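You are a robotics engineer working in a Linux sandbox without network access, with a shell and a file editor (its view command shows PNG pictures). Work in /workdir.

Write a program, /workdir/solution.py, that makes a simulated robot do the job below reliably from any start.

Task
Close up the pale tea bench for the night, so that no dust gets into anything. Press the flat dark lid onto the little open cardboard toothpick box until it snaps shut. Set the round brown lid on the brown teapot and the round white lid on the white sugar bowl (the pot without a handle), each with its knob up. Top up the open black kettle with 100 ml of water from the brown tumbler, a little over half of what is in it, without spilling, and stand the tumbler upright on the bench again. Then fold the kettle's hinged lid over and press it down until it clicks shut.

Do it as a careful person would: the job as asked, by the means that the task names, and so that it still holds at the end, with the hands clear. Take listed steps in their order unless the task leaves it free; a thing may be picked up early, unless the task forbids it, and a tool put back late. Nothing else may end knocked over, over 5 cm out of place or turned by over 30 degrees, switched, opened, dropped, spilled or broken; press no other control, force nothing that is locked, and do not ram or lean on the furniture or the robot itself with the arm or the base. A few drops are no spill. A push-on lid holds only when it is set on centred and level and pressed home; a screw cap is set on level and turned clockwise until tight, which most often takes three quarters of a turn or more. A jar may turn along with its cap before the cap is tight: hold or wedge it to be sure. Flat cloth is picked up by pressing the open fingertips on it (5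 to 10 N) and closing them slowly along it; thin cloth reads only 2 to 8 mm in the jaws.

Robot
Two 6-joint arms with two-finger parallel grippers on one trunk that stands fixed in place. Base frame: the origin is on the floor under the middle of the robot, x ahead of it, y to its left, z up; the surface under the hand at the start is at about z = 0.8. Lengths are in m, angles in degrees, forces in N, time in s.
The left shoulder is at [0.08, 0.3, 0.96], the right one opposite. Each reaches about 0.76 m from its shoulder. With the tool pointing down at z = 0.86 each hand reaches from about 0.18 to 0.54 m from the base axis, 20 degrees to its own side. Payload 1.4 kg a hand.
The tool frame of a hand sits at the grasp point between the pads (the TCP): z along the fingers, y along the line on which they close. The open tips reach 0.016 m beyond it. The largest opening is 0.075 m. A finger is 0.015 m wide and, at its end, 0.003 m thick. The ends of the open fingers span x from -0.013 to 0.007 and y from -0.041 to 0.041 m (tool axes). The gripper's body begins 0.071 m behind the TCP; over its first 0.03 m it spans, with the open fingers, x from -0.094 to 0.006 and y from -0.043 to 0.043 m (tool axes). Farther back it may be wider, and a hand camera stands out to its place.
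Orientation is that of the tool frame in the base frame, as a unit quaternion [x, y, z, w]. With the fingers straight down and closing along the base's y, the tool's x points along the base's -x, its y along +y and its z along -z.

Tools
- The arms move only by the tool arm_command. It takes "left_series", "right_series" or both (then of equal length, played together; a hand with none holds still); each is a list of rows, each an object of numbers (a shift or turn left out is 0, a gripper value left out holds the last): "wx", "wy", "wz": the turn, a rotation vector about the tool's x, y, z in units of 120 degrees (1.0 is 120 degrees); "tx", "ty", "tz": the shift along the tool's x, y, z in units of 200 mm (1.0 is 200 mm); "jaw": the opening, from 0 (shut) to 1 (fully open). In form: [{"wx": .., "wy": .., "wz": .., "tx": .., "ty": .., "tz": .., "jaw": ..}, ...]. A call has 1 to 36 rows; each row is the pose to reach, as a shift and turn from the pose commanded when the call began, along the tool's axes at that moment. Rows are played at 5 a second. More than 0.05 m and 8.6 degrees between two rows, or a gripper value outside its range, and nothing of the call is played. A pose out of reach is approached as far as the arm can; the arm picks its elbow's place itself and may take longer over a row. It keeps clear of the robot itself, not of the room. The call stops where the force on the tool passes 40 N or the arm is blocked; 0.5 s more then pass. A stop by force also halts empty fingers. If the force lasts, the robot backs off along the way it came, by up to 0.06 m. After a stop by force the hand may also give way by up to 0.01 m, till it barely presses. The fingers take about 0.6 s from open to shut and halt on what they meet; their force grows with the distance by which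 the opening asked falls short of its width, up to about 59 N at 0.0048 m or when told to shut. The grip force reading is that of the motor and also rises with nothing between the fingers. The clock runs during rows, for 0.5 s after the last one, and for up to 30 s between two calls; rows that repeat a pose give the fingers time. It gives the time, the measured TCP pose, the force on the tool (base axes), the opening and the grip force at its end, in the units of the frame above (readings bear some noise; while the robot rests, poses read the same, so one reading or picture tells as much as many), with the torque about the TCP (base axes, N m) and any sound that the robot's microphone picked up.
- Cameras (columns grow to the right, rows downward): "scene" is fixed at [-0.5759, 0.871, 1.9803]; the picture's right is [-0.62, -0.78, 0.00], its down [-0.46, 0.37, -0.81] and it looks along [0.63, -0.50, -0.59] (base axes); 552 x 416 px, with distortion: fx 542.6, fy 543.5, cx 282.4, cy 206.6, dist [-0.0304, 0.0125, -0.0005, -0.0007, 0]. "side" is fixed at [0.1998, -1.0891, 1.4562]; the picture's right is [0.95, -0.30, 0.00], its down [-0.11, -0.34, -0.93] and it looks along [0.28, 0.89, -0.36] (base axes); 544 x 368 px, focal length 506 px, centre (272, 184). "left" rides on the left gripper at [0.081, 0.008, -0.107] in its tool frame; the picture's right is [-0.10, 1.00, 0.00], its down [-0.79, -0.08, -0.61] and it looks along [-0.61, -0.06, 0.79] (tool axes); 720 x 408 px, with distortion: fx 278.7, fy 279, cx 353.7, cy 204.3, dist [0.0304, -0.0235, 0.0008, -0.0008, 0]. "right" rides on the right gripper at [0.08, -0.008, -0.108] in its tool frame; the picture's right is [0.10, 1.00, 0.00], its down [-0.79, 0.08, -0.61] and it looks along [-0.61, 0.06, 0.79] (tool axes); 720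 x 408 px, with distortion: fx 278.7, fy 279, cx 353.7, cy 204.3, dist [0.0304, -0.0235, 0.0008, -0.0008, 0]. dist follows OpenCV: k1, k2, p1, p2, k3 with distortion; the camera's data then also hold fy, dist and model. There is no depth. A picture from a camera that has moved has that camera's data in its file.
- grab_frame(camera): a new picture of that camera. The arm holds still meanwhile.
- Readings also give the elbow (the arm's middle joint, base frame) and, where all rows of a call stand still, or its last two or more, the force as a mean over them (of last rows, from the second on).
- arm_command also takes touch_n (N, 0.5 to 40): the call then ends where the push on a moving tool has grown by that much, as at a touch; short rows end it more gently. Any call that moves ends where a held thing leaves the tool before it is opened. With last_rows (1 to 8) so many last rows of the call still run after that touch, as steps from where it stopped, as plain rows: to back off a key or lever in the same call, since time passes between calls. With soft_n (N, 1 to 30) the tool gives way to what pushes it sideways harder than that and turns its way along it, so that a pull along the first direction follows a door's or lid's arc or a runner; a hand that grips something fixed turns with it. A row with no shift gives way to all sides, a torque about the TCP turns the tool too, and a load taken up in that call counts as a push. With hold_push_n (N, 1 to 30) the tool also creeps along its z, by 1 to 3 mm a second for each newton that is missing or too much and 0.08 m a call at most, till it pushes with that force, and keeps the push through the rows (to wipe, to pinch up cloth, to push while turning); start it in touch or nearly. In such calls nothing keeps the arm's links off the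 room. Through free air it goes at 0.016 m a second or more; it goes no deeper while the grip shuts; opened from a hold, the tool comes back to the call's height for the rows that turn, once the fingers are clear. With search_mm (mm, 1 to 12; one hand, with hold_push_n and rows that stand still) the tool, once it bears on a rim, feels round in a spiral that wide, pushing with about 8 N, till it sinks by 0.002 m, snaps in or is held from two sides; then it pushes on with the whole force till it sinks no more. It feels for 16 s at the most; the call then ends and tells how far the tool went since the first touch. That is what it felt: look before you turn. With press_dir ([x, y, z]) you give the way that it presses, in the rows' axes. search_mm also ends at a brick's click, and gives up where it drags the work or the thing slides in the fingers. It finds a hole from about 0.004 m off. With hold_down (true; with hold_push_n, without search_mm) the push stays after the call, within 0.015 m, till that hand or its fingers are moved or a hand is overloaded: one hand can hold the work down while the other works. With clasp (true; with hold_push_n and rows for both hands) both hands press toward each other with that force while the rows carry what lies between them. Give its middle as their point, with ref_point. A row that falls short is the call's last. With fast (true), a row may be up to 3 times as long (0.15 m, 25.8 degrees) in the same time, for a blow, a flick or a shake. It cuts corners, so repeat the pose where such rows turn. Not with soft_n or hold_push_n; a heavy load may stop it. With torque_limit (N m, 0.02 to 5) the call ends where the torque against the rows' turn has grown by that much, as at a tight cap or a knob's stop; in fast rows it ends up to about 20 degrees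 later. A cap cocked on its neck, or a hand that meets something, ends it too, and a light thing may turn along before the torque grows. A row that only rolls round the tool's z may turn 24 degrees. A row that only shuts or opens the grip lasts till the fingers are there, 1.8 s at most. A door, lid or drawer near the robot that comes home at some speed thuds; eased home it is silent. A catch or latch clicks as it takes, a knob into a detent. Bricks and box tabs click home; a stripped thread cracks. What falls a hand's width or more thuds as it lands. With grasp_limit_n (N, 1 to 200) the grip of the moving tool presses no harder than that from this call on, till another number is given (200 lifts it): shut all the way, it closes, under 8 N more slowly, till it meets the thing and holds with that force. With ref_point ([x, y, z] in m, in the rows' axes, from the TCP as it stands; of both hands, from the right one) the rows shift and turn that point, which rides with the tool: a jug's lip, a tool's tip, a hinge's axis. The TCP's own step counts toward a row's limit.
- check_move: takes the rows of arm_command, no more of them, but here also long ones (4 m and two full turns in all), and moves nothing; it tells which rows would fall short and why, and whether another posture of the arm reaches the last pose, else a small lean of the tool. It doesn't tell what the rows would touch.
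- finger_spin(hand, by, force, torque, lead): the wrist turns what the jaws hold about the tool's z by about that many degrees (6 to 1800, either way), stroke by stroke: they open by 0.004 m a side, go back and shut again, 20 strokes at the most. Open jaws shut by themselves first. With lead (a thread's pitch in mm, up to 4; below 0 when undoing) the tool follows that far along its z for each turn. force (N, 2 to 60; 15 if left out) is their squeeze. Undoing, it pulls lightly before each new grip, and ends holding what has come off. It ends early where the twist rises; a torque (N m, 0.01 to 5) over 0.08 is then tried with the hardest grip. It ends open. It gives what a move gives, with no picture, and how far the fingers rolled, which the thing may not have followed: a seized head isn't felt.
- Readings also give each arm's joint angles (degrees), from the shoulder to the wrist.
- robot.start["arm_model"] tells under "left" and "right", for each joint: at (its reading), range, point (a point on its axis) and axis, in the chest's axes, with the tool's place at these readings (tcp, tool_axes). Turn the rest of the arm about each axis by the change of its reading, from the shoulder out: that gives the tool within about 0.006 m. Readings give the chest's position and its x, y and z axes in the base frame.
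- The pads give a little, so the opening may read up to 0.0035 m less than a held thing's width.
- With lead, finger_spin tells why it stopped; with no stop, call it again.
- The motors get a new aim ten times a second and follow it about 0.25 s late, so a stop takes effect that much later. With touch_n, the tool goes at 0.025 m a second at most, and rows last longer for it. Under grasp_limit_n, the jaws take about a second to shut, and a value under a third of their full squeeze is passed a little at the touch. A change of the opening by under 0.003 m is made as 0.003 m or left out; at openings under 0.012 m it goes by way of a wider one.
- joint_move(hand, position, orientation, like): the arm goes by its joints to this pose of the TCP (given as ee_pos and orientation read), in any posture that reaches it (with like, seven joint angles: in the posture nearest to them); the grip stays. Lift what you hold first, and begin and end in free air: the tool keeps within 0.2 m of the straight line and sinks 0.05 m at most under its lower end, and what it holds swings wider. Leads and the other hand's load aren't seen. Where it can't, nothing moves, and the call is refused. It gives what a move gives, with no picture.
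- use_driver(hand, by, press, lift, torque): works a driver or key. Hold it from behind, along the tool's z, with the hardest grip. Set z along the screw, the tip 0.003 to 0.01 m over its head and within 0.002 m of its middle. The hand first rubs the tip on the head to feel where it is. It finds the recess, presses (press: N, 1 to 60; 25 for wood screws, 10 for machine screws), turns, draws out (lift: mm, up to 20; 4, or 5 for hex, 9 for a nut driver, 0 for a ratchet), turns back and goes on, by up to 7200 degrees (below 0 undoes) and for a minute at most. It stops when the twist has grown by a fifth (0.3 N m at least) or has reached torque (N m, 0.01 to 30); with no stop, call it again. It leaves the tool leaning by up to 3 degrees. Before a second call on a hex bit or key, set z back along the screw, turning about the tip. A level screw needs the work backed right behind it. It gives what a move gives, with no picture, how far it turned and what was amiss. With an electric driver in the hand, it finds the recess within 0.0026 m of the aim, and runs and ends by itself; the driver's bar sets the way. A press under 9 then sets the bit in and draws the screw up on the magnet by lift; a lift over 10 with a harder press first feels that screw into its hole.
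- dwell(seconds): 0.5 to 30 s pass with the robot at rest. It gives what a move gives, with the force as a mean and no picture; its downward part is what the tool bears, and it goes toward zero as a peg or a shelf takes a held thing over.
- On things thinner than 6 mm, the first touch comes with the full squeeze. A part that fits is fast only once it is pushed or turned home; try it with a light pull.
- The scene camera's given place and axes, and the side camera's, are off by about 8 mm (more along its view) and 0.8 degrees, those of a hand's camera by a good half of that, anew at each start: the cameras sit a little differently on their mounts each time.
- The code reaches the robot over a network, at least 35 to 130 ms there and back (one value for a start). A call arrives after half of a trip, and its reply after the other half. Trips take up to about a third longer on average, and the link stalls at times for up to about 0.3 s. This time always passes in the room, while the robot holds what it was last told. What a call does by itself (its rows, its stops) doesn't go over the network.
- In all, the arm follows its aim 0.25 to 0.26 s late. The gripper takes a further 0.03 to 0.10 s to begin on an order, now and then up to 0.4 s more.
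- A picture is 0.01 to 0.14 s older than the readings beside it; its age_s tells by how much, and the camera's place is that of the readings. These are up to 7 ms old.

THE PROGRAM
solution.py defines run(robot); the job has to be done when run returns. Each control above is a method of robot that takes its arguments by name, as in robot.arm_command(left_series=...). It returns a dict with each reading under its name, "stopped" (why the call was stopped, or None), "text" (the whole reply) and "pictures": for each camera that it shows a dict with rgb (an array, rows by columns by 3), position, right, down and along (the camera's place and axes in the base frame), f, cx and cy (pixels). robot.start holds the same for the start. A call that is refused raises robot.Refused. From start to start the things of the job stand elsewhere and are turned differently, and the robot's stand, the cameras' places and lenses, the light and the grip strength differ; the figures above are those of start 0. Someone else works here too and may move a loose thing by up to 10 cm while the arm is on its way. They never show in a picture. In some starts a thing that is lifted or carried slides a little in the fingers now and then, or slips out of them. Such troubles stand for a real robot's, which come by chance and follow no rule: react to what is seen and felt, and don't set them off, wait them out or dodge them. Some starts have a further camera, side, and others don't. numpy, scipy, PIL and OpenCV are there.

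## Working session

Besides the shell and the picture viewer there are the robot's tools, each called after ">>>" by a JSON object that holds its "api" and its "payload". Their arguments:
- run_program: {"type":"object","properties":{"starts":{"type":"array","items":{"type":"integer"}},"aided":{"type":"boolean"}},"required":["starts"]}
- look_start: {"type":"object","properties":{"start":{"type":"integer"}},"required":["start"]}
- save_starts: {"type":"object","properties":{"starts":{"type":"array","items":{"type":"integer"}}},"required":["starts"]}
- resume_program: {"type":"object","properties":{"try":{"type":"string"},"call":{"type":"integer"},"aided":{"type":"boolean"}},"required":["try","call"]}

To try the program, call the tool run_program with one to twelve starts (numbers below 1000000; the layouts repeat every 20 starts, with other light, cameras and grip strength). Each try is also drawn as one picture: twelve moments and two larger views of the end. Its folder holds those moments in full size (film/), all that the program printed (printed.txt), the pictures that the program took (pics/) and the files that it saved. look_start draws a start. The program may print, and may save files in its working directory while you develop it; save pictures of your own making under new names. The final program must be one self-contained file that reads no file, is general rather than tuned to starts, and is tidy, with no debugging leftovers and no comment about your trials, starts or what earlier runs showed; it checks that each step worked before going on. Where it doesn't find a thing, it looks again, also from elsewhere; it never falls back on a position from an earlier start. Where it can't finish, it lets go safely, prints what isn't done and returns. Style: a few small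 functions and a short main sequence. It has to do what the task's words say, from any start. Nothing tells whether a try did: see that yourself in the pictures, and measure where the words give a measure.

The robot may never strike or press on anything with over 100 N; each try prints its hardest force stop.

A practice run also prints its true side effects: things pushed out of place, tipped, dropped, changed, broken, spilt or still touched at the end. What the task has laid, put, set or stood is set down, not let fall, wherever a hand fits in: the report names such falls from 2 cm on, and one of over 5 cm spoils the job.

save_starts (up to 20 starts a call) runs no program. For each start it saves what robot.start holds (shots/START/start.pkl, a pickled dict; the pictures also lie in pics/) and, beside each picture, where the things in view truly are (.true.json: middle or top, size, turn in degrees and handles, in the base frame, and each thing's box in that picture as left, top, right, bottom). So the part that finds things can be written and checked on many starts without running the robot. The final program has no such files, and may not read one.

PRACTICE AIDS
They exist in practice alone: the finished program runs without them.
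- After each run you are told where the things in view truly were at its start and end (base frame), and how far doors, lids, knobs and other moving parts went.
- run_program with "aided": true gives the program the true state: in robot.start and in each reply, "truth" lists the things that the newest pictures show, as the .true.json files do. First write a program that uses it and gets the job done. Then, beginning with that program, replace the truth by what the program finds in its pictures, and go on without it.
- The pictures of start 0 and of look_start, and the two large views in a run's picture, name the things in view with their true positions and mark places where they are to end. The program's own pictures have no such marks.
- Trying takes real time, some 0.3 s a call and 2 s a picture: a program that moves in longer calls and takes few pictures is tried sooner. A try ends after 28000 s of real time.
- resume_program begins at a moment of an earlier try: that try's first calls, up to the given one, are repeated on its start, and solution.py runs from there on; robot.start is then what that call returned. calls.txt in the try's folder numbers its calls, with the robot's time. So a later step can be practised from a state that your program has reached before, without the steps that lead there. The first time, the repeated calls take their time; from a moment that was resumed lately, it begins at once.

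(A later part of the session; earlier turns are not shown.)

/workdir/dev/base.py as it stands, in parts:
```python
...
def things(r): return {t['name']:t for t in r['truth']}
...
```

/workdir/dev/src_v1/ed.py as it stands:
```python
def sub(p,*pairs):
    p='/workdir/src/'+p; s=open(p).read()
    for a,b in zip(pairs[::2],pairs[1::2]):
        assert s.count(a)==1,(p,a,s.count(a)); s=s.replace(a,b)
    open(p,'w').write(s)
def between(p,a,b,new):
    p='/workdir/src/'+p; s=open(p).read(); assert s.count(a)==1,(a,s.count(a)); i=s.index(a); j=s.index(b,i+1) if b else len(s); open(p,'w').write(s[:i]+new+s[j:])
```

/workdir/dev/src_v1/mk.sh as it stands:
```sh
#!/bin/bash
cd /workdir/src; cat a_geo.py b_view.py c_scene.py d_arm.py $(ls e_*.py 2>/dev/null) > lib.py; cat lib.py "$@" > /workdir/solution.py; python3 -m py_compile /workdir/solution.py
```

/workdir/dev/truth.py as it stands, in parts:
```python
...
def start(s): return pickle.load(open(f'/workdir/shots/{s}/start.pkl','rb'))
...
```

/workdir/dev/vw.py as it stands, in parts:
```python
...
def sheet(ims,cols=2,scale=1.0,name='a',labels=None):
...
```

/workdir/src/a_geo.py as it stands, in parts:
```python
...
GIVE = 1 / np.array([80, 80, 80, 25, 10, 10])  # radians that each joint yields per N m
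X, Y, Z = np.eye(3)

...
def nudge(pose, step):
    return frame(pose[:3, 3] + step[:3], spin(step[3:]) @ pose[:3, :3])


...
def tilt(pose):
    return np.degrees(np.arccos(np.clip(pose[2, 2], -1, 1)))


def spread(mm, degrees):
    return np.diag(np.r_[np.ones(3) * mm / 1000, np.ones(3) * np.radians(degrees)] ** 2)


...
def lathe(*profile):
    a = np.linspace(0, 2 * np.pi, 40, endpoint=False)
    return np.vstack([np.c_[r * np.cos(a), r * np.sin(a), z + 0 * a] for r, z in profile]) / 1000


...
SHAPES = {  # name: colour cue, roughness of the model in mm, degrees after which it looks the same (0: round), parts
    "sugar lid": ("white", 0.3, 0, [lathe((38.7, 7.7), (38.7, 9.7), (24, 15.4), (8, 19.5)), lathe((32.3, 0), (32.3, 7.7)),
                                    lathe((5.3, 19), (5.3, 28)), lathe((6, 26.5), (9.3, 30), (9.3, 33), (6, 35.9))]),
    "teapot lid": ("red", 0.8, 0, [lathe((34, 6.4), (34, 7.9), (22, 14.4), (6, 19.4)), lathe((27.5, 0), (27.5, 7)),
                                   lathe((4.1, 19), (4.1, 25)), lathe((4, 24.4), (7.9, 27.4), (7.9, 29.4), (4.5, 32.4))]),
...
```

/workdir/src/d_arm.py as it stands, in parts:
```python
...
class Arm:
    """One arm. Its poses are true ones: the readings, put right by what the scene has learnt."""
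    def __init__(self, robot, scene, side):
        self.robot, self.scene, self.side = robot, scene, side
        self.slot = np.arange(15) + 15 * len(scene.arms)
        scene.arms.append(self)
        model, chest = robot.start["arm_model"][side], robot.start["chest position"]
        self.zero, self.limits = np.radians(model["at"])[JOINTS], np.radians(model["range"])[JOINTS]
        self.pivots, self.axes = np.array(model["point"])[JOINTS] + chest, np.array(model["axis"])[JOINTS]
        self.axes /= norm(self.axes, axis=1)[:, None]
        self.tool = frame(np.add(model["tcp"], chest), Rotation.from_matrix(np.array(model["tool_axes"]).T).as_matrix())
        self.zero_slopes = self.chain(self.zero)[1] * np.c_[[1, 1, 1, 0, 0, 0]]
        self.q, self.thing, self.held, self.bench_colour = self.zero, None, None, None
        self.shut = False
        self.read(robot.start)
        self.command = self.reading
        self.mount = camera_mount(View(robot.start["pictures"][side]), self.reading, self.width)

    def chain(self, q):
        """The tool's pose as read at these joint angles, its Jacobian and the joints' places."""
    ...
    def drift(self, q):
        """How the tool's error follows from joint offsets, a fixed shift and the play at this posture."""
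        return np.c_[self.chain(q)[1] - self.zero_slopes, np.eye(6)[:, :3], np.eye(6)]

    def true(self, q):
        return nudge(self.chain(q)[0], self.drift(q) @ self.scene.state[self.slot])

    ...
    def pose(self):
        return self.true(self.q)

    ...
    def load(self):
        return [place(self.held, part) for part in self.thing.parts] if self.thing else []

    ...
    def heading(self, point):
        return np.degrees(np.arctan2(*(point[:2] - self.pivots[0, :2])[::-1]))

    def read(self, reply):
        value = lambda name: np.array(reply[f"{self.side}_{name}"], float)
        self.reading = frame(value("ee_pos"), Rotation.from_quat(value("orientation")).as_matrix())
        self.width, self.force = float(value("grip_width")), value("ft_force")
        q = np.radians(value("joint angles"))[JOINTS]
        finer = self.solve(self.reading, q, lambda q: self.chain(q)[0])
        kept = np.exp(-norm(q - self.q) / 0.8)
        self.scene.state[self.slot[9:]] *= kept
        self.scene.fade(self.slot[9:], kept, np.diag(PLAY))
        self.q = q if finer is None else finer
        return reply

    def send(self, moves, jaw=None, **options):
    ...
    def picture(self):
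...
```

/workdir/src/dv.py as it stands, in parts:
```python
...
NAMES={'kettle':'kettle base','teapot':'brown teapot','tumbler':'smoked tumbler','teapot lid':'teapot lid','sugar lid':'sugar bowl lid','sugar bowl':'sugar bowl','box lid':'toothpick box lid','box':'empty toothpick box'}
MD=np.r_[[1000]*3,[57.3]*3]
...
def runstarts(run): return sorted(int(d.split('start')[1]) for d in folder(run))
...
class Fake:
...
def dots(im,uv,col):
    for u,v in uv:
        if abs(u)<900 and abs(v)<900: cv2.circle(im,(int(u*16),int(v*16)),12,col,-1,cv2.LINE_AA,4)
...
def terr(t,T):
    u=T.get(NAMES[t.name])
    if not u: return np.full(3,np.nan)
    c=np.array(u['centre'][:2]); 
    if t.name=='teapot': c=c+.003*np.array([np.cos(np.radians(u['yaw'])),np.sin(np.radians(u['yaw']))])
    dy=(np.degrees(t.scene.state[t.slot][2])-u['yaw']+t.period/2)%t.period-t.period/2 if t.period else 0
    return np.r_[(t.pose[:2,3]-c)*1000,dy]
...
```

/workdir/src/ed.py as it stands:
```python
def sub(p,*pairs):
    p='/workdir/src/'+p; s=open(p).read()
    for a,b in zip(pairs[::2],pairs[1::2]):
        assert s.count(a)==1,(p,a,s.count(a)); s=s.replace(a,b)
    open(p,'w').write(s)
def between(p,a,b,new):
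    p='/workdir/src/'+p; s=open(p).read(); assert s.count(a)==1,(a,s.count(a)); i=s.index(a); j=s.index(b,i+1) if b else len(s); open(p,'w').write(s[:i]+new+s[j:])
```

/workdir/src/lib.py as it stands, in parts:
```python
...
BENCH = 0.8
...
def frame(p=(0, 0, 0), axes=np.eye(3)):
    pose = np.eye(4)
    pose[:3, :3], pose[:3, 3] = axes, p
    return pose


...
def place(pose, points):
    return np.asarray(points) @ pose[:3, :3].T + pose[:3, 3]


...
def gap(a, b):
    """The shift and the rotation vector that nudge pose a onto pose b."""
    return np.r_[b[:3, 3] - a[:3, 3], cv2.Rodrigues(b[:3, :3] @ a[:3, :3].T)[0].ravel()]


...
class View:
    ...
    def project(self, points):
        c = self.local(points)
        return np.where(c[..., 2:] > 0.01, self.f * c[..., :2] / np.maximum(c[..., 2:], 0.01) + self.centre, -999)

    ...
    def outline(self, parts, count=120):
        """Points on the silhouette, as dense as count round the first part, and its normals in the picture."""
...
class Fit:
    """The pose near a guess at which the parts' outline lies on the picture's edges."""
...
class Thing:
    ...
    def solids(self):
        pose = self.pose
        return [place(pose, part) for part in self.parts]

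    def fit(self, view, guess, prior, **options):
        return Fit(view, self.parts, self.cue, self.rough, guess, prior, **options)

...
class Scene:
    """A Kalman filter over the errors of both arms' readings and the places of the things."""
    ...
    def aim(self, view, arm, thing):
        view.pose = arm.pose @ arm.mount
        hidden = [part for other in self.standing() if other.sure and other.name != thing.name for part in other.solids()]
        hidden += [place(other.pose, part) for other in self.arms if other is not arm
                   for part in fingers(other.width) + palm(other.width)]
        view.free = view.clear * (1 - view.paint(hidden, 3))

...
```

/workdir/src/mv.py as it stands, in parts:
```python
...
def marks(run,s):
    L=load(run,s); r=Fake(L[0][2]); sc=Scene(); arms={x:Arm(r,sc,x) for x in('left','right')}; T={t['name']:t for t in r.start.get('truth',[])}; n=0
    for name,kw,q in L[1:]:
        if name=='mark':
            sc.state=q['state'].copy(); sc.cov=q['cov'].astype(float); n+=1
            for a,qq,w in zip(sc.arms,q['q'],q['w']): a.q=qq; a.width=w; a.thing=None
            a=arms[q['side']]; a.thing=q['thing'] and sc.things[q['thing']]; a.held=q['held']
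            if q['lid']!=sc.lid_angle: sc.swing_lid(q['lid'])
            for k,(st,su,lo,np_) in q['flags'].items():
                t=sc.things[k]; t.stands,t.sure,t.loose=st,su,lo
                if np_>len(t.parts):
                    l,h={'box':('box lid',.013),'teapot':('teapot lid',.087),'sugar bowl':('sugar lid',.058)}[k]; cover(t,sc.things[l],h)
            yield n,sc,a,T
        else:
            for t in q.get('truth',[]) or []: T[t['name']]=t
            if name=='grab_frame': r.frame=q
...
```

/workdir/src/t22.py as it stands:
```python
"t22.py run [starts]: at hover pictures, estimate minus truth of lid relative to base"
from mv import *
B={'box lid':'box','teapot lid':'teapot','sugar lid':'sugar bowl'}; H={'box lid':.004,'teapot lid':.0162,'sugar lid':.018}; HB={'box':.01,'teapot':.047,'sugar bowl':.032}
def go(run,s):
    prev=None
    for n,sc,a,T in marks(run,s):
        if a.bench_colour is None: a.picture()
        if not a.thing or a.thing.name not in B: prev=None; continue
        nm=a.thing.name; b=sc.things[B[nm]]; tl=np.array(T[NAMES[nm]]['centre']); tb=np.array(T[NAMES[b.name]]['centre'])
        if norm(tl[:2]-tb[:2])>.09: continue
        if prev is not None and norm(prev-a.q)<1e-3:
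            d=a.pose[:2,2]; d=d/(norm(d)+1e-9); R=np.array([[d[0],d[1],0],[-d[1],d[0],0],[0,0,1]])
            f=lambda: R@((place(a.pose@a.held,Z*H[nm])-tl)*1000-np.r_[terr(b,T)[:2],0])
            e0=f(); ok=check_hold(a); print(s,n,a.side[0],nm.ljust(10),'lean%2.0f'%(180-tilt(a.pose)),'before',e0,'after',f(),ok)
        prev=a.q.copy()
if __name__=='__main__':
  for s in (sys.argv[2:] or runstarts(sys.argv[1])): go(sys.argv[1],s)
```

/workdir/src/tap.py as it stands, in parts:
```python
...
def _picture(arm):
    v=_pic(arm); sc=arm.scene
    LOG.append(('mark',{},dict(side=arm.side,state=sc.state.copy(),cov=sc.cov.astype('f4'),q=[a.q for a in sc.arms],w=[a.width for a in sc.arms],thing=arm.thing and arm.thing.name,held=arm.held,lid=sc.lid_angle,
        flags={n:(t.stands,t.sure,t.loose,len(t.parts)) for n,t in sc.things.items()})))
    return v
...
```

```bash
cd /workdir/src; cat > t23.py <<'E'
"backlash look: tangential error vs J1 motion, while a lid is held over its base"
from mv import *
def go(run,s):
    L=load(run,s); r=Fake(L[0][2]); sc=Scene(); arms={x:Arm(r,sc,x) for x in('left','right')}; T={t['name']:t for t in r.start.get('truth',[])}; n=0; act=None; st=None; hist={x:[] for x in arms}; seg=[]
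    for name,kw,q in L[1:]:
        if name=='mark':
            if q['thing'] and 'lid' in q['thing']:
                if act is None: st=q['state'].copy(); act=arms[q['side']]; held=q['held']; nm=q['thing']; seg.append([])
            else: act=None
            continue
        n+=1
        for t in q.get('truth',[]) or []: T[t['name']]=t
        if 'left_ee_pos' in q:
            for a in arms.values(): a.read(q); hist[a.side].append(a.q.copy())
            if act and act.width>.006 and (act.width<.025 or 'box' in nm):
                sc.state=st.copy(); h={'box lid':.004,'teapot lid':.0162,'sugar lid':.018}[nm]
                e=(np.array(T[NAMES[nm]]['centre'])-place(act.pose@held,Z*h))*1000; hd=np.radians(act.heading(act.pose[:3,3])); t=np.array([-np.sin(hd),np.cos(hd),0]); rad=np.array([np.cos(hd),np.sin(hd),0])
                seg[-1].append((n,nm,e@rad,e@t,e[2],np.array(hist[act.side]),T[NAMES[nm]]['centre'][2]))
    return seg
if __name__=='__main__':
  for seg in go(sys.argv[1],sys.argv[2]):
    if seg and seg[0][1]==sys.argv[3]:
        for n,nm,a,b,c,h,z in seg: print(n,'%.3f'%z,'rad %5.1f tan %5.1f z %5.1f'%(a,b,c),np.array2string(np.degrees(h[-1]-h[-2]),precision=2,suppress_small=True))
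E
python3 t23.py 24 5 "sugar lid"
```

```text
111 0.978 rad   2.2 tan   0.2 z  -0.7 [  7.37 -17.2   13.02  43.75   3.73   5.54]
113 0.956 rad  -0.2 tan   2.3 z  -0.5 [ -6.97  16.09 -12.19 -42.05  -3.22  -5.39]
114 0.954 rad  -0.0 tan   2.4 z  -0.4 [-0.56  1.6  -1.47 -1.21 -0.92 -0.27]
117 0.915 rad  -0.6 tan   1.1 z   0.0 [ 0.1   5.4   0.31 -5.72  0.07  0.08]
118 0.908 rad  -0.0 tan   0.6 z  -0.3 [ 0.06  0.3   1.58 -2.99  0.   -0.12]
119 0.893 rad  -0.3 tan  -0.5 z  -0.5 [ 0.19  0.42  2.1  -1.33  0.01  0.24]
120 0.893 rad   0.3 tan  -0.5 z  -0.5 [-0.05 -0.05  0.16 -0.25 -0.03 -0.06]
121 0.888 rad  -0.6 tan  -0.5 z  -0.9 [ 0.01  0.4   0.39 -0.79  0.01  0.01]
122 0.883 rad  -0.2 tan   0.1 z  -0.3 [-0.07  0.07  1.22 -1.4  -0.03 -0.05]
123 0.883 rad   0.3 tan  -0.9 z   0.1 [ 0.16 -0.02  0.7  -1.81  0.12  0.06]
124 0.883 rad   0.8 tan   0.8 z  -0.5 [-0.21 -0.03 -0.16  0.34 -0.11 -0.02]
125 0.883 rad   0.2 tan  -0.2 z  -0.0 [ 0.05 -0.02 -0.25  1.03  0.07  0.07]
126 0.883 rad   0.4 tan  -1.3 z   0.2 [ 0.13  0.06 -0.11  0.16  0.03 -0.01]
127 0.892 rad  -0.1 tan  -0.4 z  -0.7 [-0.03 -0.1  -3.99  8.14 -0.08  0.02]
128 0.947 rad   0.5 tan   0.7 z  -1.4 [-0.09 -6.04 -1.4   4.1  -0.04  0.05]
129 0.951 rad   0.4 tan   2.0 z  -1.4 [-0.19 -0.51 -0.12  0.64 -0.13 -0.14]
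133 0.986 rad   2.1 tan   0.2 z  -0.8 [  7.82 -19.37  13.27  43.1    4.65   5.54]
135 0.960 rad   0.1 tan   2.4 z  -0.5 [ -7.77  17.45 -12.11 -42.4   -4.38  -5.59]
136 0.952 rad   0.5 tan   1.7 z  -0.4 [ 0.05  1.98 -1.47 -0.04  0.08  0.02]
139 0.912 rad   0.3 tan   1.3 z  -0.3 [ 0.06  5.56  0.49 -6.6  -0.41 -0.04]
140 0.911 rad  -0.5 tan   0.7 z  -0.3 [ 0.05  0.13  0.77 -2.42  0.01  0.1 ]
141 0.892 rad   0.1 tan   2.0 z  -0.5 [-0.12  0.31  3.15 -2.16  0.02 -0.05]
142 0.892 rad   0.0 tan   1.9 z  -0.5 [ 0.01  0.01 -0.01  0.    0.01  0.01]
143 0.888 rad  -0.3 tan   1.4 z  -0.2 [ 0.03  0.26  0.67 -1.18  0.04 -0.  ]
144 0.883 rad  -0.1 tan   0.9 z   0.1 [ 0.06  0.18  0.92 -1.11  0.04  0.05]
145 0.880 rad   0.2 tan   1.4 z  -0.2 [ 0.04  0.15  0.36 -0.5  -0.01 -0.07]
146 0.876 rad  -0.2 tan   1.9 z  -0.3 [-0.09  0.07  0.94 -1.29 -0.11  0.05]
147 0.876 rad   0.2 tan   1.4 z   0.0 [ 0.06  0.06  0.01 -0.16  0.17  0.  ]
148 0.876 rad   0.2 tan   1.5 z  -1.0 [-0.05 -0.1  -0.03  0.08 -0.16 -0.02]
```

```bash
cd /workdir/src; cat > t24.py <<'E'
"fit backlash per joint from consecutive small moves with a held thing"
from mv import *
H={'box lid':.004,'teapot lid':.0162,'sugar lid':.018,'tumbler':.065}; S={'box lid':.013,'teapot lid':.087,'sugar lid':.058,'tumbler':-.005}
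def data(run,s):
    L=load(run,s); r=Fake(L[0][2]); sc=Scene(); arms={x:Arm(r,sc,x) for x in('left','right')}; T={t['name']:t for t in r.start.get('truth',[])}; act=None; hist={x:[] for x in arms}; out=[]; last=None
    for name,kw,q in L[1:]:
        if name=='mark':
            if q['thing']:
                if act is None: st=q['state'].copy(); act=arms[q['side']]; held=q['held']; nm=q['thing']; last=None
            else: act=None
            continue
        for t in q.get('truth',[]) or []: T[t['name']]=t
        if 'left_ee_pos' in q:
            for a in arms.values(): a.read(q); hist[a.side].append(a.q.copy())
            if act and act.side+'_series' in kw:
                if 'jaw' in kw[act.side+'_series'][0]: act=None; continue
                sc.state=st.copy(); c=np.array(T[NAMES[nm]]['centre']); p=place(act.pose@held,Z*H[nm]); e=(c-p)*1000
                free=c[2]-BENCH-H[nm]-S[nm]>.0095
                Jm=act.chain(act.q)[1]; Jp=Jm[:3]+np.cross(Jm[3:].T,p-act.pose[:3,3]).T
                cur=(len(hist[act.side])-1,e,Jp*1000,p)
                if last and free and norm(p-last[3])<.09 and norm(e-last[1])<7: out.append((act.side,last[0],cur[0],e-last[1],cur[2]))
                last=cur if free else None
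    return {k:np.array(v) for k,v in hist.items()},out
def lash(q,w):
    l=np.zeros(len(q))
    for i in range(1,len(q)): l[i]=np.clip(l[i-1]-(q[i]-q[i-1]),-w,w)
    return l
D=[(s,*data(r,s)) for r in sys.argv[1:] for s in runstarts(r)]
def cost(D,W):
    R=[]
    for s,h,out in D:
        ls={k:np.array([lash(v[:,j],np.radians(W[j])) for j in range(6)]).T for k,v in h.items()}
        R+=[de-J@(ls[k][j]-ls[k][i]) for k,i,j,de,J in out]
    return np.sqrt(np.mean(np.square(R),0)),len(R)
np.set_printoptions(precision=2)
W=np.zeros(6); print(cost(D,W))
for j in (0,4,3,5,1,2):
    ws=[0,.05,.1,.15,.2,.3,.45,.6]; cs=[norm(cost(D,np.r_[W[:j],w,W[j+1:]])[0]) for w in ws]; W[j]=ws[np.argmin(cs)]; print(j,np.array(cs),W[j])
print(cost(D,W))
for d in D:
  for side in('left','right'):
    dd=[(d[0],d[1],[o for o in d[2] if o[0]==side])]
    if dd[0][2]: print(d[0],side,len(dd[0][2]),np.array([norm(cost(dd,np.r_[w,W[1:]])[0]) for w in ws]))
E
python3 t24.py 21 24
```

```text
(array([0.55, 0.94, 0.69]), 195)
0 [1.29 1.11 1.   0.97 1.03 1.28 1.88 2.59] 0.15
4 [0.97 0.97 0.98 1.   1.02 1.09 1.21 1.34] 0.05
3 [0.97 0.99 1.05 1.12 1.21 1.41 1.74 2.1 ] 0.0
5 [0.97 0.97 0.97 0.97 0.97 0.97 0.97 0.97] 0.2
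1 [0.97 1.01 1.13 1.3  1.51 2.01 2.88 3.73] 0.0
2 [0.97 1.04 1.2  1.42 1.66 2.18 3.04 3.86] 0.0
(array([0.49, 0.49, 0.67]), 195)
2 left 24 [1.47 1.21 1.02 0.92 0.95 1.32 2.2  3.16]
2 right 19 [1.31 1.01 0.84 0.83 0.91 1.02 1.02 1.02]
3 left 29 [1.48 1.17 1.03 0.95 0.91 0.98 1.3  1.98]
3 right 7 [1.14 0.91 0.91 0.91 0.91 0.91 0.91 0.91]
4 left 37 [1.12 1.01 0.87 0.79 0.82 1.11 1.8  2.59]
4 right 4 [0.56 0.6  0.61 0.61 0.61 0.61 0.61 0.61]
5 left 25 [1.11 0.95 0.89 0.93 1.09 1.52 2.4  3.37]
5 right 17 [1.02 0.81 0.73 0.71 0.76 0.76 0.76 0.76]
6 left 25 [1.38 1.14 0.98 0.92 1.   1.43 2.35 3.36]
6 right 8 [2.44 2.31 2.28 2.27 2.27 2.27 2.27 2.27]
```

```bash
cd /workdir/src; python3 - <<'E'
from ed import *
sub('d_arm.py','''        return nudge(self.chain(q)[0], self.drift(q) @ self.scene.state[self.slot])''','''        return nudge(self.chain(q + self.lash * np.eye(6)[0])[0], self.drift(q) @ self.scene.state[self.slot])''',
'''        self.shut = False
''','''        self.shut, self.lash = False, 0.0
''','''        self.q = q if finer is None else finer
''','''        q = q if finer is None else finer
        self.q, self.lash = q, np.clip(self.lash + self.q[0] - q[0], -LASH, LASH)
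''')
sub('a_geo.py','''X, Y, Z = np.eye(3)''','''LASH = np.radians(0.15)  # how far the first joint trails its motor
X, Y, Z = np.eye(3)''')
sub('tap.py',"w=[a.width for a in sc.arms],","w=[a.width for a in sc.arms],lash=[a.lash for a in sc.arms],")
sub('mv.py',"            a=arms[q['side']];","            for a,l in zip(sc.arms,q.get('lash',[0,0])): a.lash=l\n            a=arms[q['side']];")
E
./mk.sh tap.py; cat > t25.py <<'E'
"free single-picture fits at hover: relative error of lid and mouth"
from t22 import *
def go(run,s):
    prev=None
    for n,sc,a,T in marks(run,s):
        if a.bench_colour is None: a.picture()
        if not a.thing or a.thing.name not in B or a.thing.name=='box lid': prev=None; continue
        nm=a.thing.name; b=sc.things[B[nm]]; tl=np.array(T[NAMES[nm]]['centre']); tb=np.array(T[NAMES[b.name]]['centre'])
        if norm(tl[:2]-tb[:2])>.09: continue
        if prev is not None and norm(prev-a.q)<1e-3:
            d=a.pose[:2,2]; d=d/(norm(d)+1e-9); R=np.array([[d[0],d[1],0],[-d[1],d[0],0],[0,0,1]])
            v=a.picture(); sc.aim(v,a,b); f=b.detail.fit(v,b.pose,spread(10,.01)); v.free=v.unladen
            g=a.thing.fit(v,a.pose@a.held,spread(10,.5))
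            eb=np.r_[terr(b,T)[:2],0]+f.step[:3]*1000; el=(place(g.pose,Z*H[nm])-tl)*1000
            print(s,n,nm.ljust(10),'lean%2.0f'%(180-tilt(a.pose)),'mouth step',R@f.step[:3]*1000,'q%.2f'%f.quality,'lid step',R@g.step[:3]*1000,'q%.2f'%g.quality,'rel',R@(el-eb))
        prev=a.q.copy()
for r in sys.argv[1:]:
  for s in runstarts(r): go(r,s)
E
python3 t25.py 21 24
```

```text
2 16 teapot lid lean46 mouth step [-3.2 -0.3  2.3] q0.73 lid step [ 0.4  0.7 -0.5] q0.74 rel [ 5.2  0.1 -3.6]
2 20 sugar lid  lean51 mouth step [-0.9 -0.3  0.4] q0.80 lid step [ 0.1 -1.1  0.5] q0.85 rel [ 2.8  1.1 -0.4]
2 22 sugar lid  lean51 mouth step [-0.9 -0.4  0.5] q0.73 lid step [ 0.2 -0.3  0. ] q0.78 rel [ 3.8  1.7 -1.5]
3 98 teapot lid lean45 mouth step [-3.  -0.3  2.5] q0.67 lid step [ 1.4 -1.5 -0.4] q0.67 rel [ 4.   0.3 -3.4]
3 109 sugar lid  lean51 mouth step [-0.5 -0.1  0.2] q0.77 lid step [-0.8 -1.3  0.1] q0.77 rel [ 2.9 -0.3 -0.5]
4 19 teapot lid lean30 mouth step [-0.5 -0.1  0. ] q0.95 lid step [-2.6 -2.6  0.5] q0.86 rel [ 0.  -1.1 -0.5]
4 23 sugar lid  lean40 mouth step [-3.6  1.2  4.4] q0.50 lid step [-0.8  0.1  0. ] q0.78 rel [ 5.6 -0.8 -5.4]
5 14 teapot lid lean29 mouth step [-0.3 -0.1 -0.1] q0.97 lid step [0.2 0.1 0.4] q0.82 rel [ 0.5 -0.2  0.2]
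5 20 sugar lid  lean40 mouth step [-8.2 -2.9  7.2] q0.73 lid step [ 1.6  0.3 -0.5] q0.73 rel [ 9.9  4.3 -8.4]
5 21 sugar lid  lean40 mouth step [-0.6 -0.2  0.3] q0.86 lid step [ 1.4  0.2 -0.5] q0.72 rel [ 2.2  1.6 -1.4]
5 24 sugar lid  lean40 mouth step [-0.3 -0.2  0.1] q0.86 lid step [ 1.4  0.5 -0.8] q0.72 rel [ 2.6  1.1 -0.9]
5 26 sugar lid  lean39 mouth step [-0.6 -0.2  0.5] q0.92 lid step [ 1.4  0.5 -0.8] q0.69 rel [ 3.   1.2 -1.1]
5 27 sugar lid  lean39 mouth step [-0.5 -0.1  0.4] q0.87 lid step [ 1.8  0.7 -1.1] q0.72 rel [ 3.3  1.4 -1.3]
5 30 sugar lid  lean39 mouth step [-0.4 -0.1  0.3] q0.87 lid step [ 1.5  0.6 -1. ] q0.73 rel [ 3.4  1.7 -1.4]
6 14 teapot lid lean40 mouth step [-0.6 -0.1  0.5] q0.77 lid step [-0.8 -1.1  0.4] q0.87 rel [ 1.6  0.4 -0.4]
6 18 sugar lid  lean51 mouth step [-0.6 -0.2  0.2] q0.80 lid step [-1.2  1.   0.3] q0.80 rel [1.6 0.1 0.2]
6 20 sugar lid  lean51 mouth step [-9.3 -0.8  6.9] q0.31 lid step [0.  0.  0.1] q0.83 rel [14.9  2.   2.2]
```

```bash
cd /workdir/src; cat > t26.py <<'E'
"zoom on base mouth: t26.py run:start:pic:thing ..."
from mv import *
ims=[]
for arg in sys.argv[1:]:
    r,s,p,nm=arg.split(':')
    for n,sc,a,T in marks(r,s):
        if a.bench_colour is None: a.picture()
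        if n==int(p):
            v=a.picture(); t=sc.things[nm]; d=t.detail or t; uv=v.project(v.outline(d.solids(),30)[0]); c=uv.mean(0); k=4
            im=(255*(np.clip(v.rgb,0,255)/255.)**.7).astype(np.uint8); M=np.array([[k,0,360-k*c[0]],[0,k,204-k*c[1]]]); im=cv2.warpAffine(im,M,(720,408),flags=cv2.INTER_CUBIC)
            dots(im,uv@M[:,:2].T+M[:,2],(255,0,0)); dots(im,v.project(v.outline(t.solids(),40)[0])@M[:,:2].T+M[:,2],(0,255,0)); cv2.putText(im,arg,(5,20),0,.6,(255,255,0),1); ims.append(im); break
sheet(ims,2)
E
python3 t26.py 21:2:16:teapot "24:4:23:sugar bowl" "24:3:109:sugar bowl" "24:6:20:sugar bowl"
```

```text
(no output)
```

View /workdir/view/a.png

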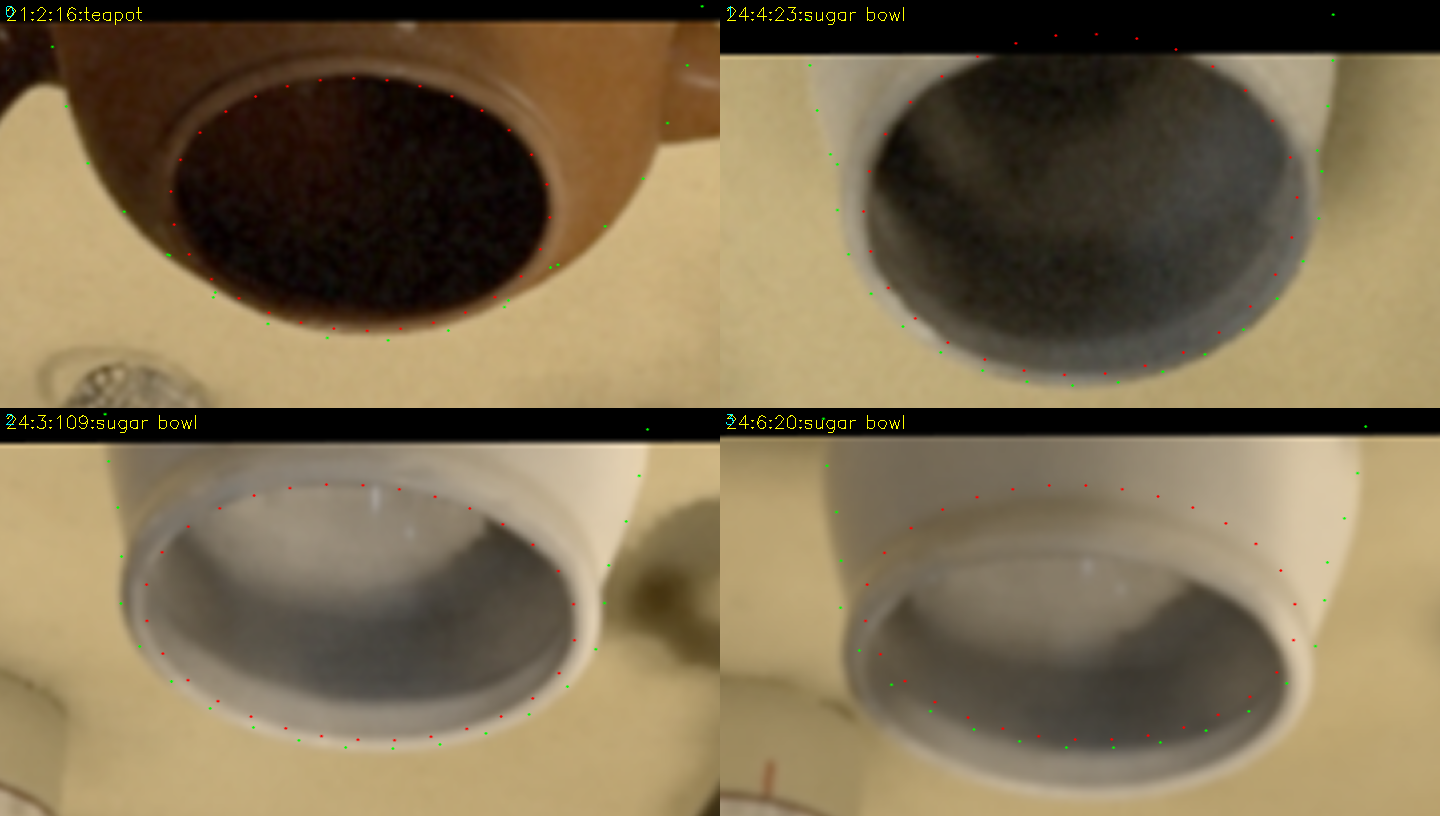

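```bash
cd /workdir/src; cat > t27.py <<'E'
from dv import *
def campose(p): return frame(p['position'],Rotation.from_matrix(np.array([p['right'],p['down'],p['along']]).T).as_matrix())
tot=0
for run in sys.argv[1:]:
  for s in runstarts(run):
    L=load(run,s); r=Fake(L[0][2]); sc=Scene(); arms={x:Arm(r,sc,x) for x in('left','right')}; M={x:inv(a.reading)@campose(r.start['pictures'][x]) for x,a in arms.items()}; p=0; E=[]
    for name,kw,q in L[1:]:
        if name=='grab_frame':
            p+=1; c=kw['camera']; e=gap(arms[c].reading,campose(q['pictures'][c])@inv(M[c]))*MD; E.append(norm(e[:3]))
            if norm(e[:3])>1: print(s,p,c,e,q['pictures'][c].get('age_s'))
        elif 'left_ee_pos' in q:
            for a in arms.values(): a.read(q)
    print(s,len(E),np.percentile(E,[50,90]))
print(q.keys() if 0 else [k for n,kw,q in L if n=='grab_frame' for k in q][:8])
E
python3 t27.py 21 24
```

```text
2 11 right [-1.1 -0.2  0.  -0.  -0.  -0. ] 0.039
2 12 right [-1.  -0.   0.1 -0.1 -0.   0. ] 0.049
2 13 right [-1.2  0.3 -0.2  0.1 -0.  -0. ] 0.027
2 14 right [-1.1 -0.1  0.  -0.1 -0.1 -0.1] 0.028
2 17 right [1.6 1.  0.3 0.1 0.1 0. ] 0.03
2 18 right [1.2 1.  0.3 0.1 0.1 0.1] 0.031
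2 23 left [0.3 1.2 0.6 0.1 0.  0.1] 0.031
2 32 left [ 0.3  1.2  0.5  0.1 -0.  -0. ] 0.053
2 34 [0.6 1.3]
3 6 right [ 0.2 -0.2 -1.1 -0.2  0.   0. ] 0.117
3 20 right [ 0.3 -0.9 -0.3 -0.1 -0.1  0.1] 0.108
3 33 right [-0.  -0.9 -0.4 -0.1 -0.  -0. ] 0.117
3 42 right [ 0.1 -0.9 -0.6 -0.1  0.1  0.1] 0.119
3 46 left [ 1.  -0.5  0.2 -0.3 -0.  -0.1] 0.121
3 48 right [ 0.2 -0.8 -0.9 -0.   0.1 -0. ] 0.099
3 58 right [ 0.  -0.9 -0.5 -0.1 -0.1  0.1] 0.121
3 76 left [ 0.4  0.9 -0.4 -0.1  0.2  0.1] 0.113
3 77 right [ 0.1 -1.  -0.2 -0.   0.  -0. ] 0.099
3 96 right [ 0.1 -0.5 -1.  -0.1  0.   0.1] 0.112
3 99 right [ 0.3  0.5 -1.  -0.1  0.   0. ] 0.103
3 103 right [-0.1  0.3 -1.1 -0.1 -0.1  0.1] 0.12
3 106 right [ 0.7 -1.  -1.2 -0.   0.   0. ] 0.119
3 107 right [ 0.5 -0.7 -1.  -0.2 -0.  -0. ] 0.121
3 108 right [-0.   0.1 -1.2 -0.2  0.  -0. ] 0.113
3 109 right [-0.   0.1 -1.2 -0.2  0.  -0. ] 0.119
3 115 right [-0.1 -0.9 -0.5 -0.2 -0.  -0. ] 0.115
3 116 left [ 1.2  0.4  0.3 -0.  -0.   0. ] 0.11
3 119 left [ 0.7  0.4 -0.5 -0.1 -0.1  0. ] 0.105
3 121 left [ 0.9  0.6 -0.3 -0.1  0.   0.1] 0.123
3 125 left [ 1.   0.4  0.4 -0.1  0.1 -0. ] 0.127
3 126 left [ 0.9  0.5  0.4 -0.2  0.  -0. ] 0.125
3 129 [0.6 1.1]
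4 16 right [-1.6  0.   0.3 -0.1  0.  -0.1] 0.039
4 17 right [-1.7 -0.2  0.3 -0.   0.  -0.1] 0.031
4 24 left [-0.1  1.2  0.9  0.2 -0.1 -0.1] 0.045
4 26 left [0.1 0.3 1.  0.1 0.  0. ] 0.038
4 33 left [-0.3  1.2  0.7  0.1 -0.2 -0. ] 0.028
4 35 [0.8 1.3]
5 2 right [-0.9  0.4  0.3  0.   0.1  0. ] 0.02
5 6 right [-0.7  0.2  0.8  0.  -0.   0. ] 0.02
5 15 right [-1.2  0.1  0.4  0.   0.1  0.1] 0.028
5 16 right [-1.4  0.3  0.9  0.1  0.   0. ] 0.037
5 17 right [-1.7  0.3  0.5  0.   0.   0. ] 0.025
5 18 right [-1.5  0.2  0.6  0.   0.   0.1] 0.044
5 19 right [-0.8  0.5  0.7  0.1  0.   0.1] 0.024
5 20 right [-0.8  0.5  0.7  0.1  0.   0.1] 0.04
5 21 right [-0.8  0.5  0.8  0.1  0.   0.1] 0.03
5 22 right [-0.9  0.6 -0.1  0.   0.  -0. ] 0.026
5 23 right [-1.1  0.4  0.7 -0.   0.   0.1] 0.045
5 24 right [-1.1  0.4  0.7 -0.   0.   0.1] 0.028
5 41 left [ 0.4 -1.1  0.4 -0.  -0.2  0.2] 0.044
5 42 left [ 0.1 -0.7  0.7  0.  -0.2  0.1] 0.046
5 45 left [-0.9  0.6  0.2  0.   0.1  0.2] 0.021
5 48 [0.8 1.3]
6 2 right [ 0.  -1.3 -0.6 -0.1 -0.1 -0.1] 0.045
6 6 right [ 0.2 -0.4 -2.1 -0.1 -0.2  0. ] 0.019
6 11 right [ 0.2 -0.6 -1.2 -0.1 -0.1 -0. ] 0.029
6 12 right [-0.1 -0.5 -1.1 -0.1 -0.1 -0. ] 0.049
6 13 right [-0.  -0.1 -1.5 -0.1 -0.  -0. ] 0.046
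6 14 right [-0.  -0.1 -1.5 -0.1 -0.  -0. ] 0.04
6 15 right [ 0.5 -0.5 -1.4 -0.1 -0.1  0.1] 0.027
6 16 right [ 0.1 -0.8 -1.7 -0.  -0.1 -0.1] 0.017
6 17 right [ 0.1 -0.1 -1.7 -0.1 -0.1  0. ] 0.022
6 18 right [ 0.1 -0.2 -1.7 -0.1 -0.1  0. ] 0.025
6 19 right [ 0.4 -0.1 -1.7 -0.1 -0.1 -0. ] 0.033
6 20 right [-1.  -0.8 -5.8 -0.4  0.4 -0. ] 0.05
6 21 left [ 0.9 -0.6  0.2 -0.2 -0.1 -0.1] 0.029
6 24 left [ 0.5 -0.6 -0.7 -0.   0.1 -0.1] 0.035
6 27 left [ 0.9  0.8 -0.1 -0.   0.  -0. ] 0.034
6 30 left [ 1.2 -0.6  0.  -0.2 -0.  -0.1] 0.044
6 32 left [ 0.5 -0.2 -1.2 -0.1  0.2  0. ] 0.02
6 34 [1.  1.8]
['stopped', 'text', 'taken', 'truth', 'pictures', 'stopped', 'text', 'taken']
```

```bash
cd /workdir/src; python3 - <<'E'
from ed import *
sub('t26.py',"t=sc.things[nm]; d=t.detail or t;","t=sc.things[nm]; d=t.detail or t\n            if t is a.thing: t.solids=lambda: [place(a.pose,p) for p in a.load]\n            pass;")
from dv import *
for t in load(24,5)[0][2]['truth']:
    if 'sugar' in t['name'] or 'teapot' in t['name'] or 'box' in t['name']: print(t['name'],t.get('size'),t['centre'] if 'centre' in t else '')
E
python3 t26.py "21:2:22:sugar lid" "24:4:23:sugar lid" "24:3:109:sugar lid" "24:5:30:sugar lid"
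```

```text
empty toothpick box [0.06, 0.035, 0.02] [0.421, 0.052, 0.81]
teapot lid [0.069, 0.069, 0.032] [0.4, -0.205, 0.816]
brown teapot [0.202, 0.112, 0.095] [0.587, -0.277, 0.847]
sugar bowl lid [0.078, 0.078, 0.036] [0.416, -0.056, 0.818]
sugar bowl [0.089, 0.089, 0.065] [0.58, -0.07, 0.832]
toothpick box lid [0.062, 0.037, 0.008] [0.43, 0.18, 0.804]
```

View /workdir/view/a.png

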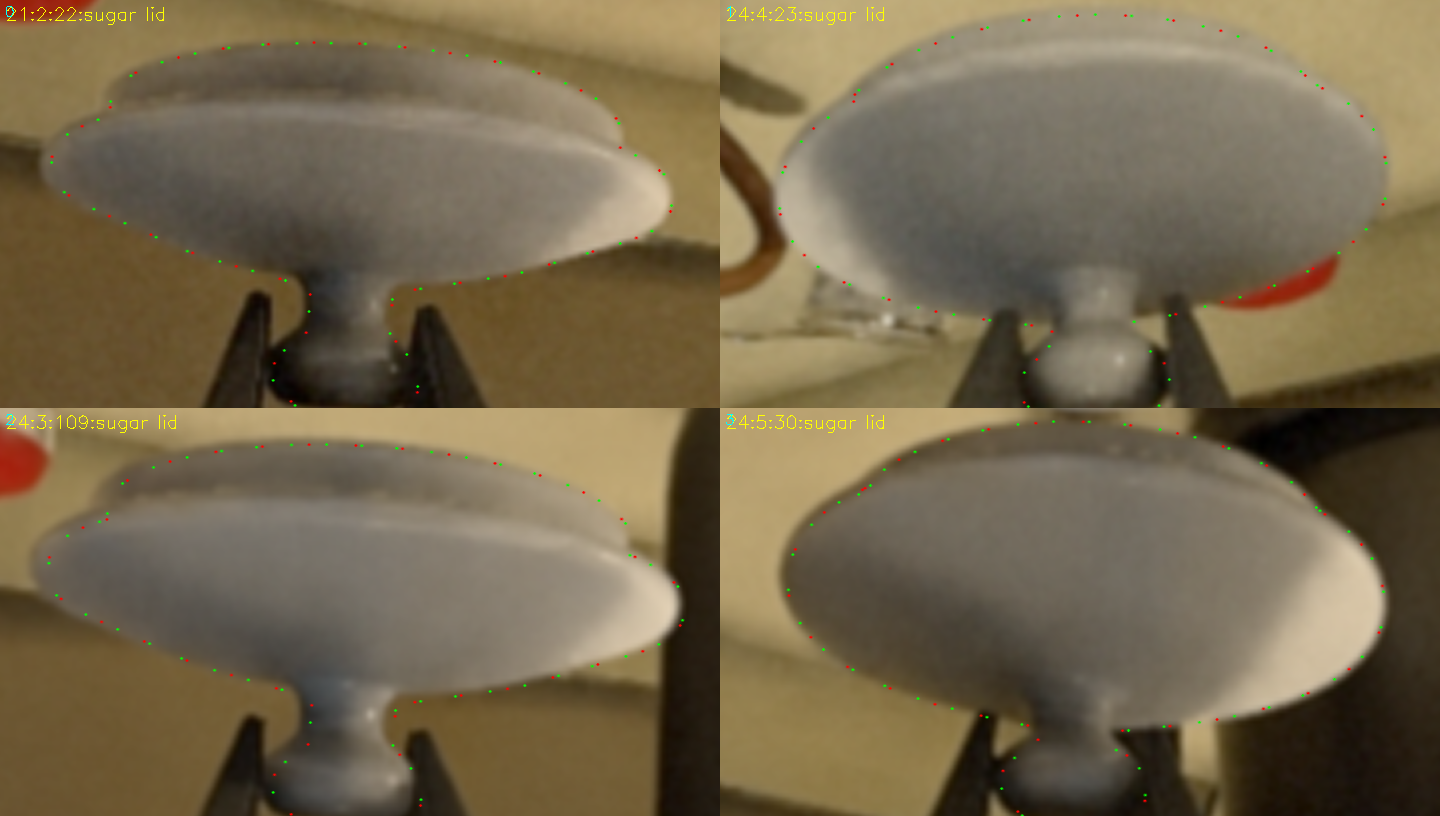

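```bash
cd /workdir/src; cat > t28.py <<'E'
"calibrate the lids' effective radii from hover pictures"
from t22 import *
D=[]
def go(run,s):
    prev=None; seen=set()
    for n,sc,a,T in marks(run,s):
        if a.bench_colour is None: a.picture()
        if not a.thing or a.thing.name not in B or a.thing.name=='box lid': prev=None; continue
        nm=a.thing.name; b=sc.things[B[nm]]; tl=np.array(T[NAMES[nm]]['centre']); tb=np.array(T[NAMES[b.name]]['centre'])
        if norm(tl[:2]-tb[:2])>.09: continue
        if prev is not None and norm(prev-a.q)<1e-3 and nm not in seen:
            seen.add(nm); d=a.pose[:2,2]; d=d/(norm(d)+1e-9); R=np.array([[d[0],d[1],0],[-d[1],d[0],0],[0,0,1]])
            v=a.picture(); sc.aim(v,a,b); f=b.detail.fit(v,b.pose,np.diag([1e-5,1e-5,1e-7,1e-9,1e-9,1e-9])); v.free=v.unladen
            eb=np.r_[terr(b,T)[:2],0]+f.step[:3]*1000; row=[]
            for dr in (0,-.3,-.6,-.9):
                parts=[p+np.c_[p[:,:2]/norm(p[:,:2],axis=1)[:,None]*dr/1000*(k<2),np.zeros(len(p))] for k,p in enumerate(a.thing.parts)]
                g=Fit(v,parts,a.thing.cue,a.thing.rough,a.pose@a.held,spread(10,.5)); row+=[*(R@((place(g.pose,Z*H[nm])-tl)*1000-eb))[[0,2]],g.quality*10]
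            D.append((nm,row)); print(s,n,nm[:5],np.array(row))
        prev=a.q.copy()
for r in sys.argv[1:]:
  for s in runstarts(r): go(r,s)
for nm in('sugar lid','teapot lid'): print(nm,np.mean([r for n,r in D if n==nm],0))
E
python3 t28.py 21 24
```

```text
2 16 teapo [ 2.7 -1.3  7.4  1.7 -1.   7.4  0.6 -0.7  7.4 -0.6 -0.3  7.5]
2 20 sugar [ 2.2 -0.   8.5  1.2  0.2  8.3  0.2  0.4  8.3 -0.8  0.7  8.3]
3 98 teapo [ 1.2 -1.   6.7  0.  -0.6  6.7 -1.1 -0.2  6.8 -2.2  0.1  6.7]
3 109 sugar [ 2.6 -0.4  7.7  1.6 -0.2  7.6  0.5  0.1  7.8 -0.3  0.3  7.7]
4 19 teapo [ 0.  -0.5  8.6 -1.1  0.3  8.6 -2.2  1.   8.5 -3.3  1.7  8.5]
4 23 sugar [ 2.2 -1.1  7.8  1.2 -0.6  7.8  0.3 -0.2  7.8 -0.7  0.2  7.8]
5 14 teapo [ 0.6  0.1  8.2 -0.4  0.8  8.3 -1.5  1.4  8.3 -2.5  2.1  8.2]
5 20 sugar [ 2.  -1.2  7.3  1.  -0.8  7.2 -0.2 -0.2  7.2 -1.2  0.2  7.3]
6 14 teapo [ 1.3  0.1  8.7  0.1  0.5  8.8 -1.   1.   8.7 -2.2  1.5  8.6]
6 18 sugar [ 1.4  0.3  8.  -0.   0.6  8.2 -1.1  0.9  8.4 -1.9  1.   8.3]
sugar lid [ 2.1 -0.5  7.9  1.  -0.1  7.8 -0.1  0.2  7.9 -1.   0.5  7.9]
teapot lid [ 1.1 -0.5  7.9  0.1 -0.   7.9 -1.   0.5  7.9 -2.2  1.   7.9]
```

```bash
cd /workdir/src; python3 - <<'E'
from ed import *
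sub('a_geo.py','lathe((38.7, 7.7), (38.7, 9.7), (24, 15.4), (8, 19.5)), lathe((32.3, 0), (32.3, 7.7))','lathe((38.1, 7.7), (38.1, 9.7), (23.4, 15.4), (7.4, 19.5)), lathe((31.7, 0), (31.7, 7.7))',
'lathe((34, 6.4), (34, 7.9), (22, 14.4), (6, 19.4)), lathe((27.5, 0), (27.5, 7))','lathe((33.7, 6.4), (33.7, 7.9), (21.7, 14.4), (5.7, 19.4)), lathe((27.2, 0), (27.2, 7))')
E
./mk.sh tap.py; python3 t26.py 24:3:9:box 24:4:9:box 24:5:9:box 24:6:9:box 21:2:9:box 24:4:15:box
```

```text
(no output)
```

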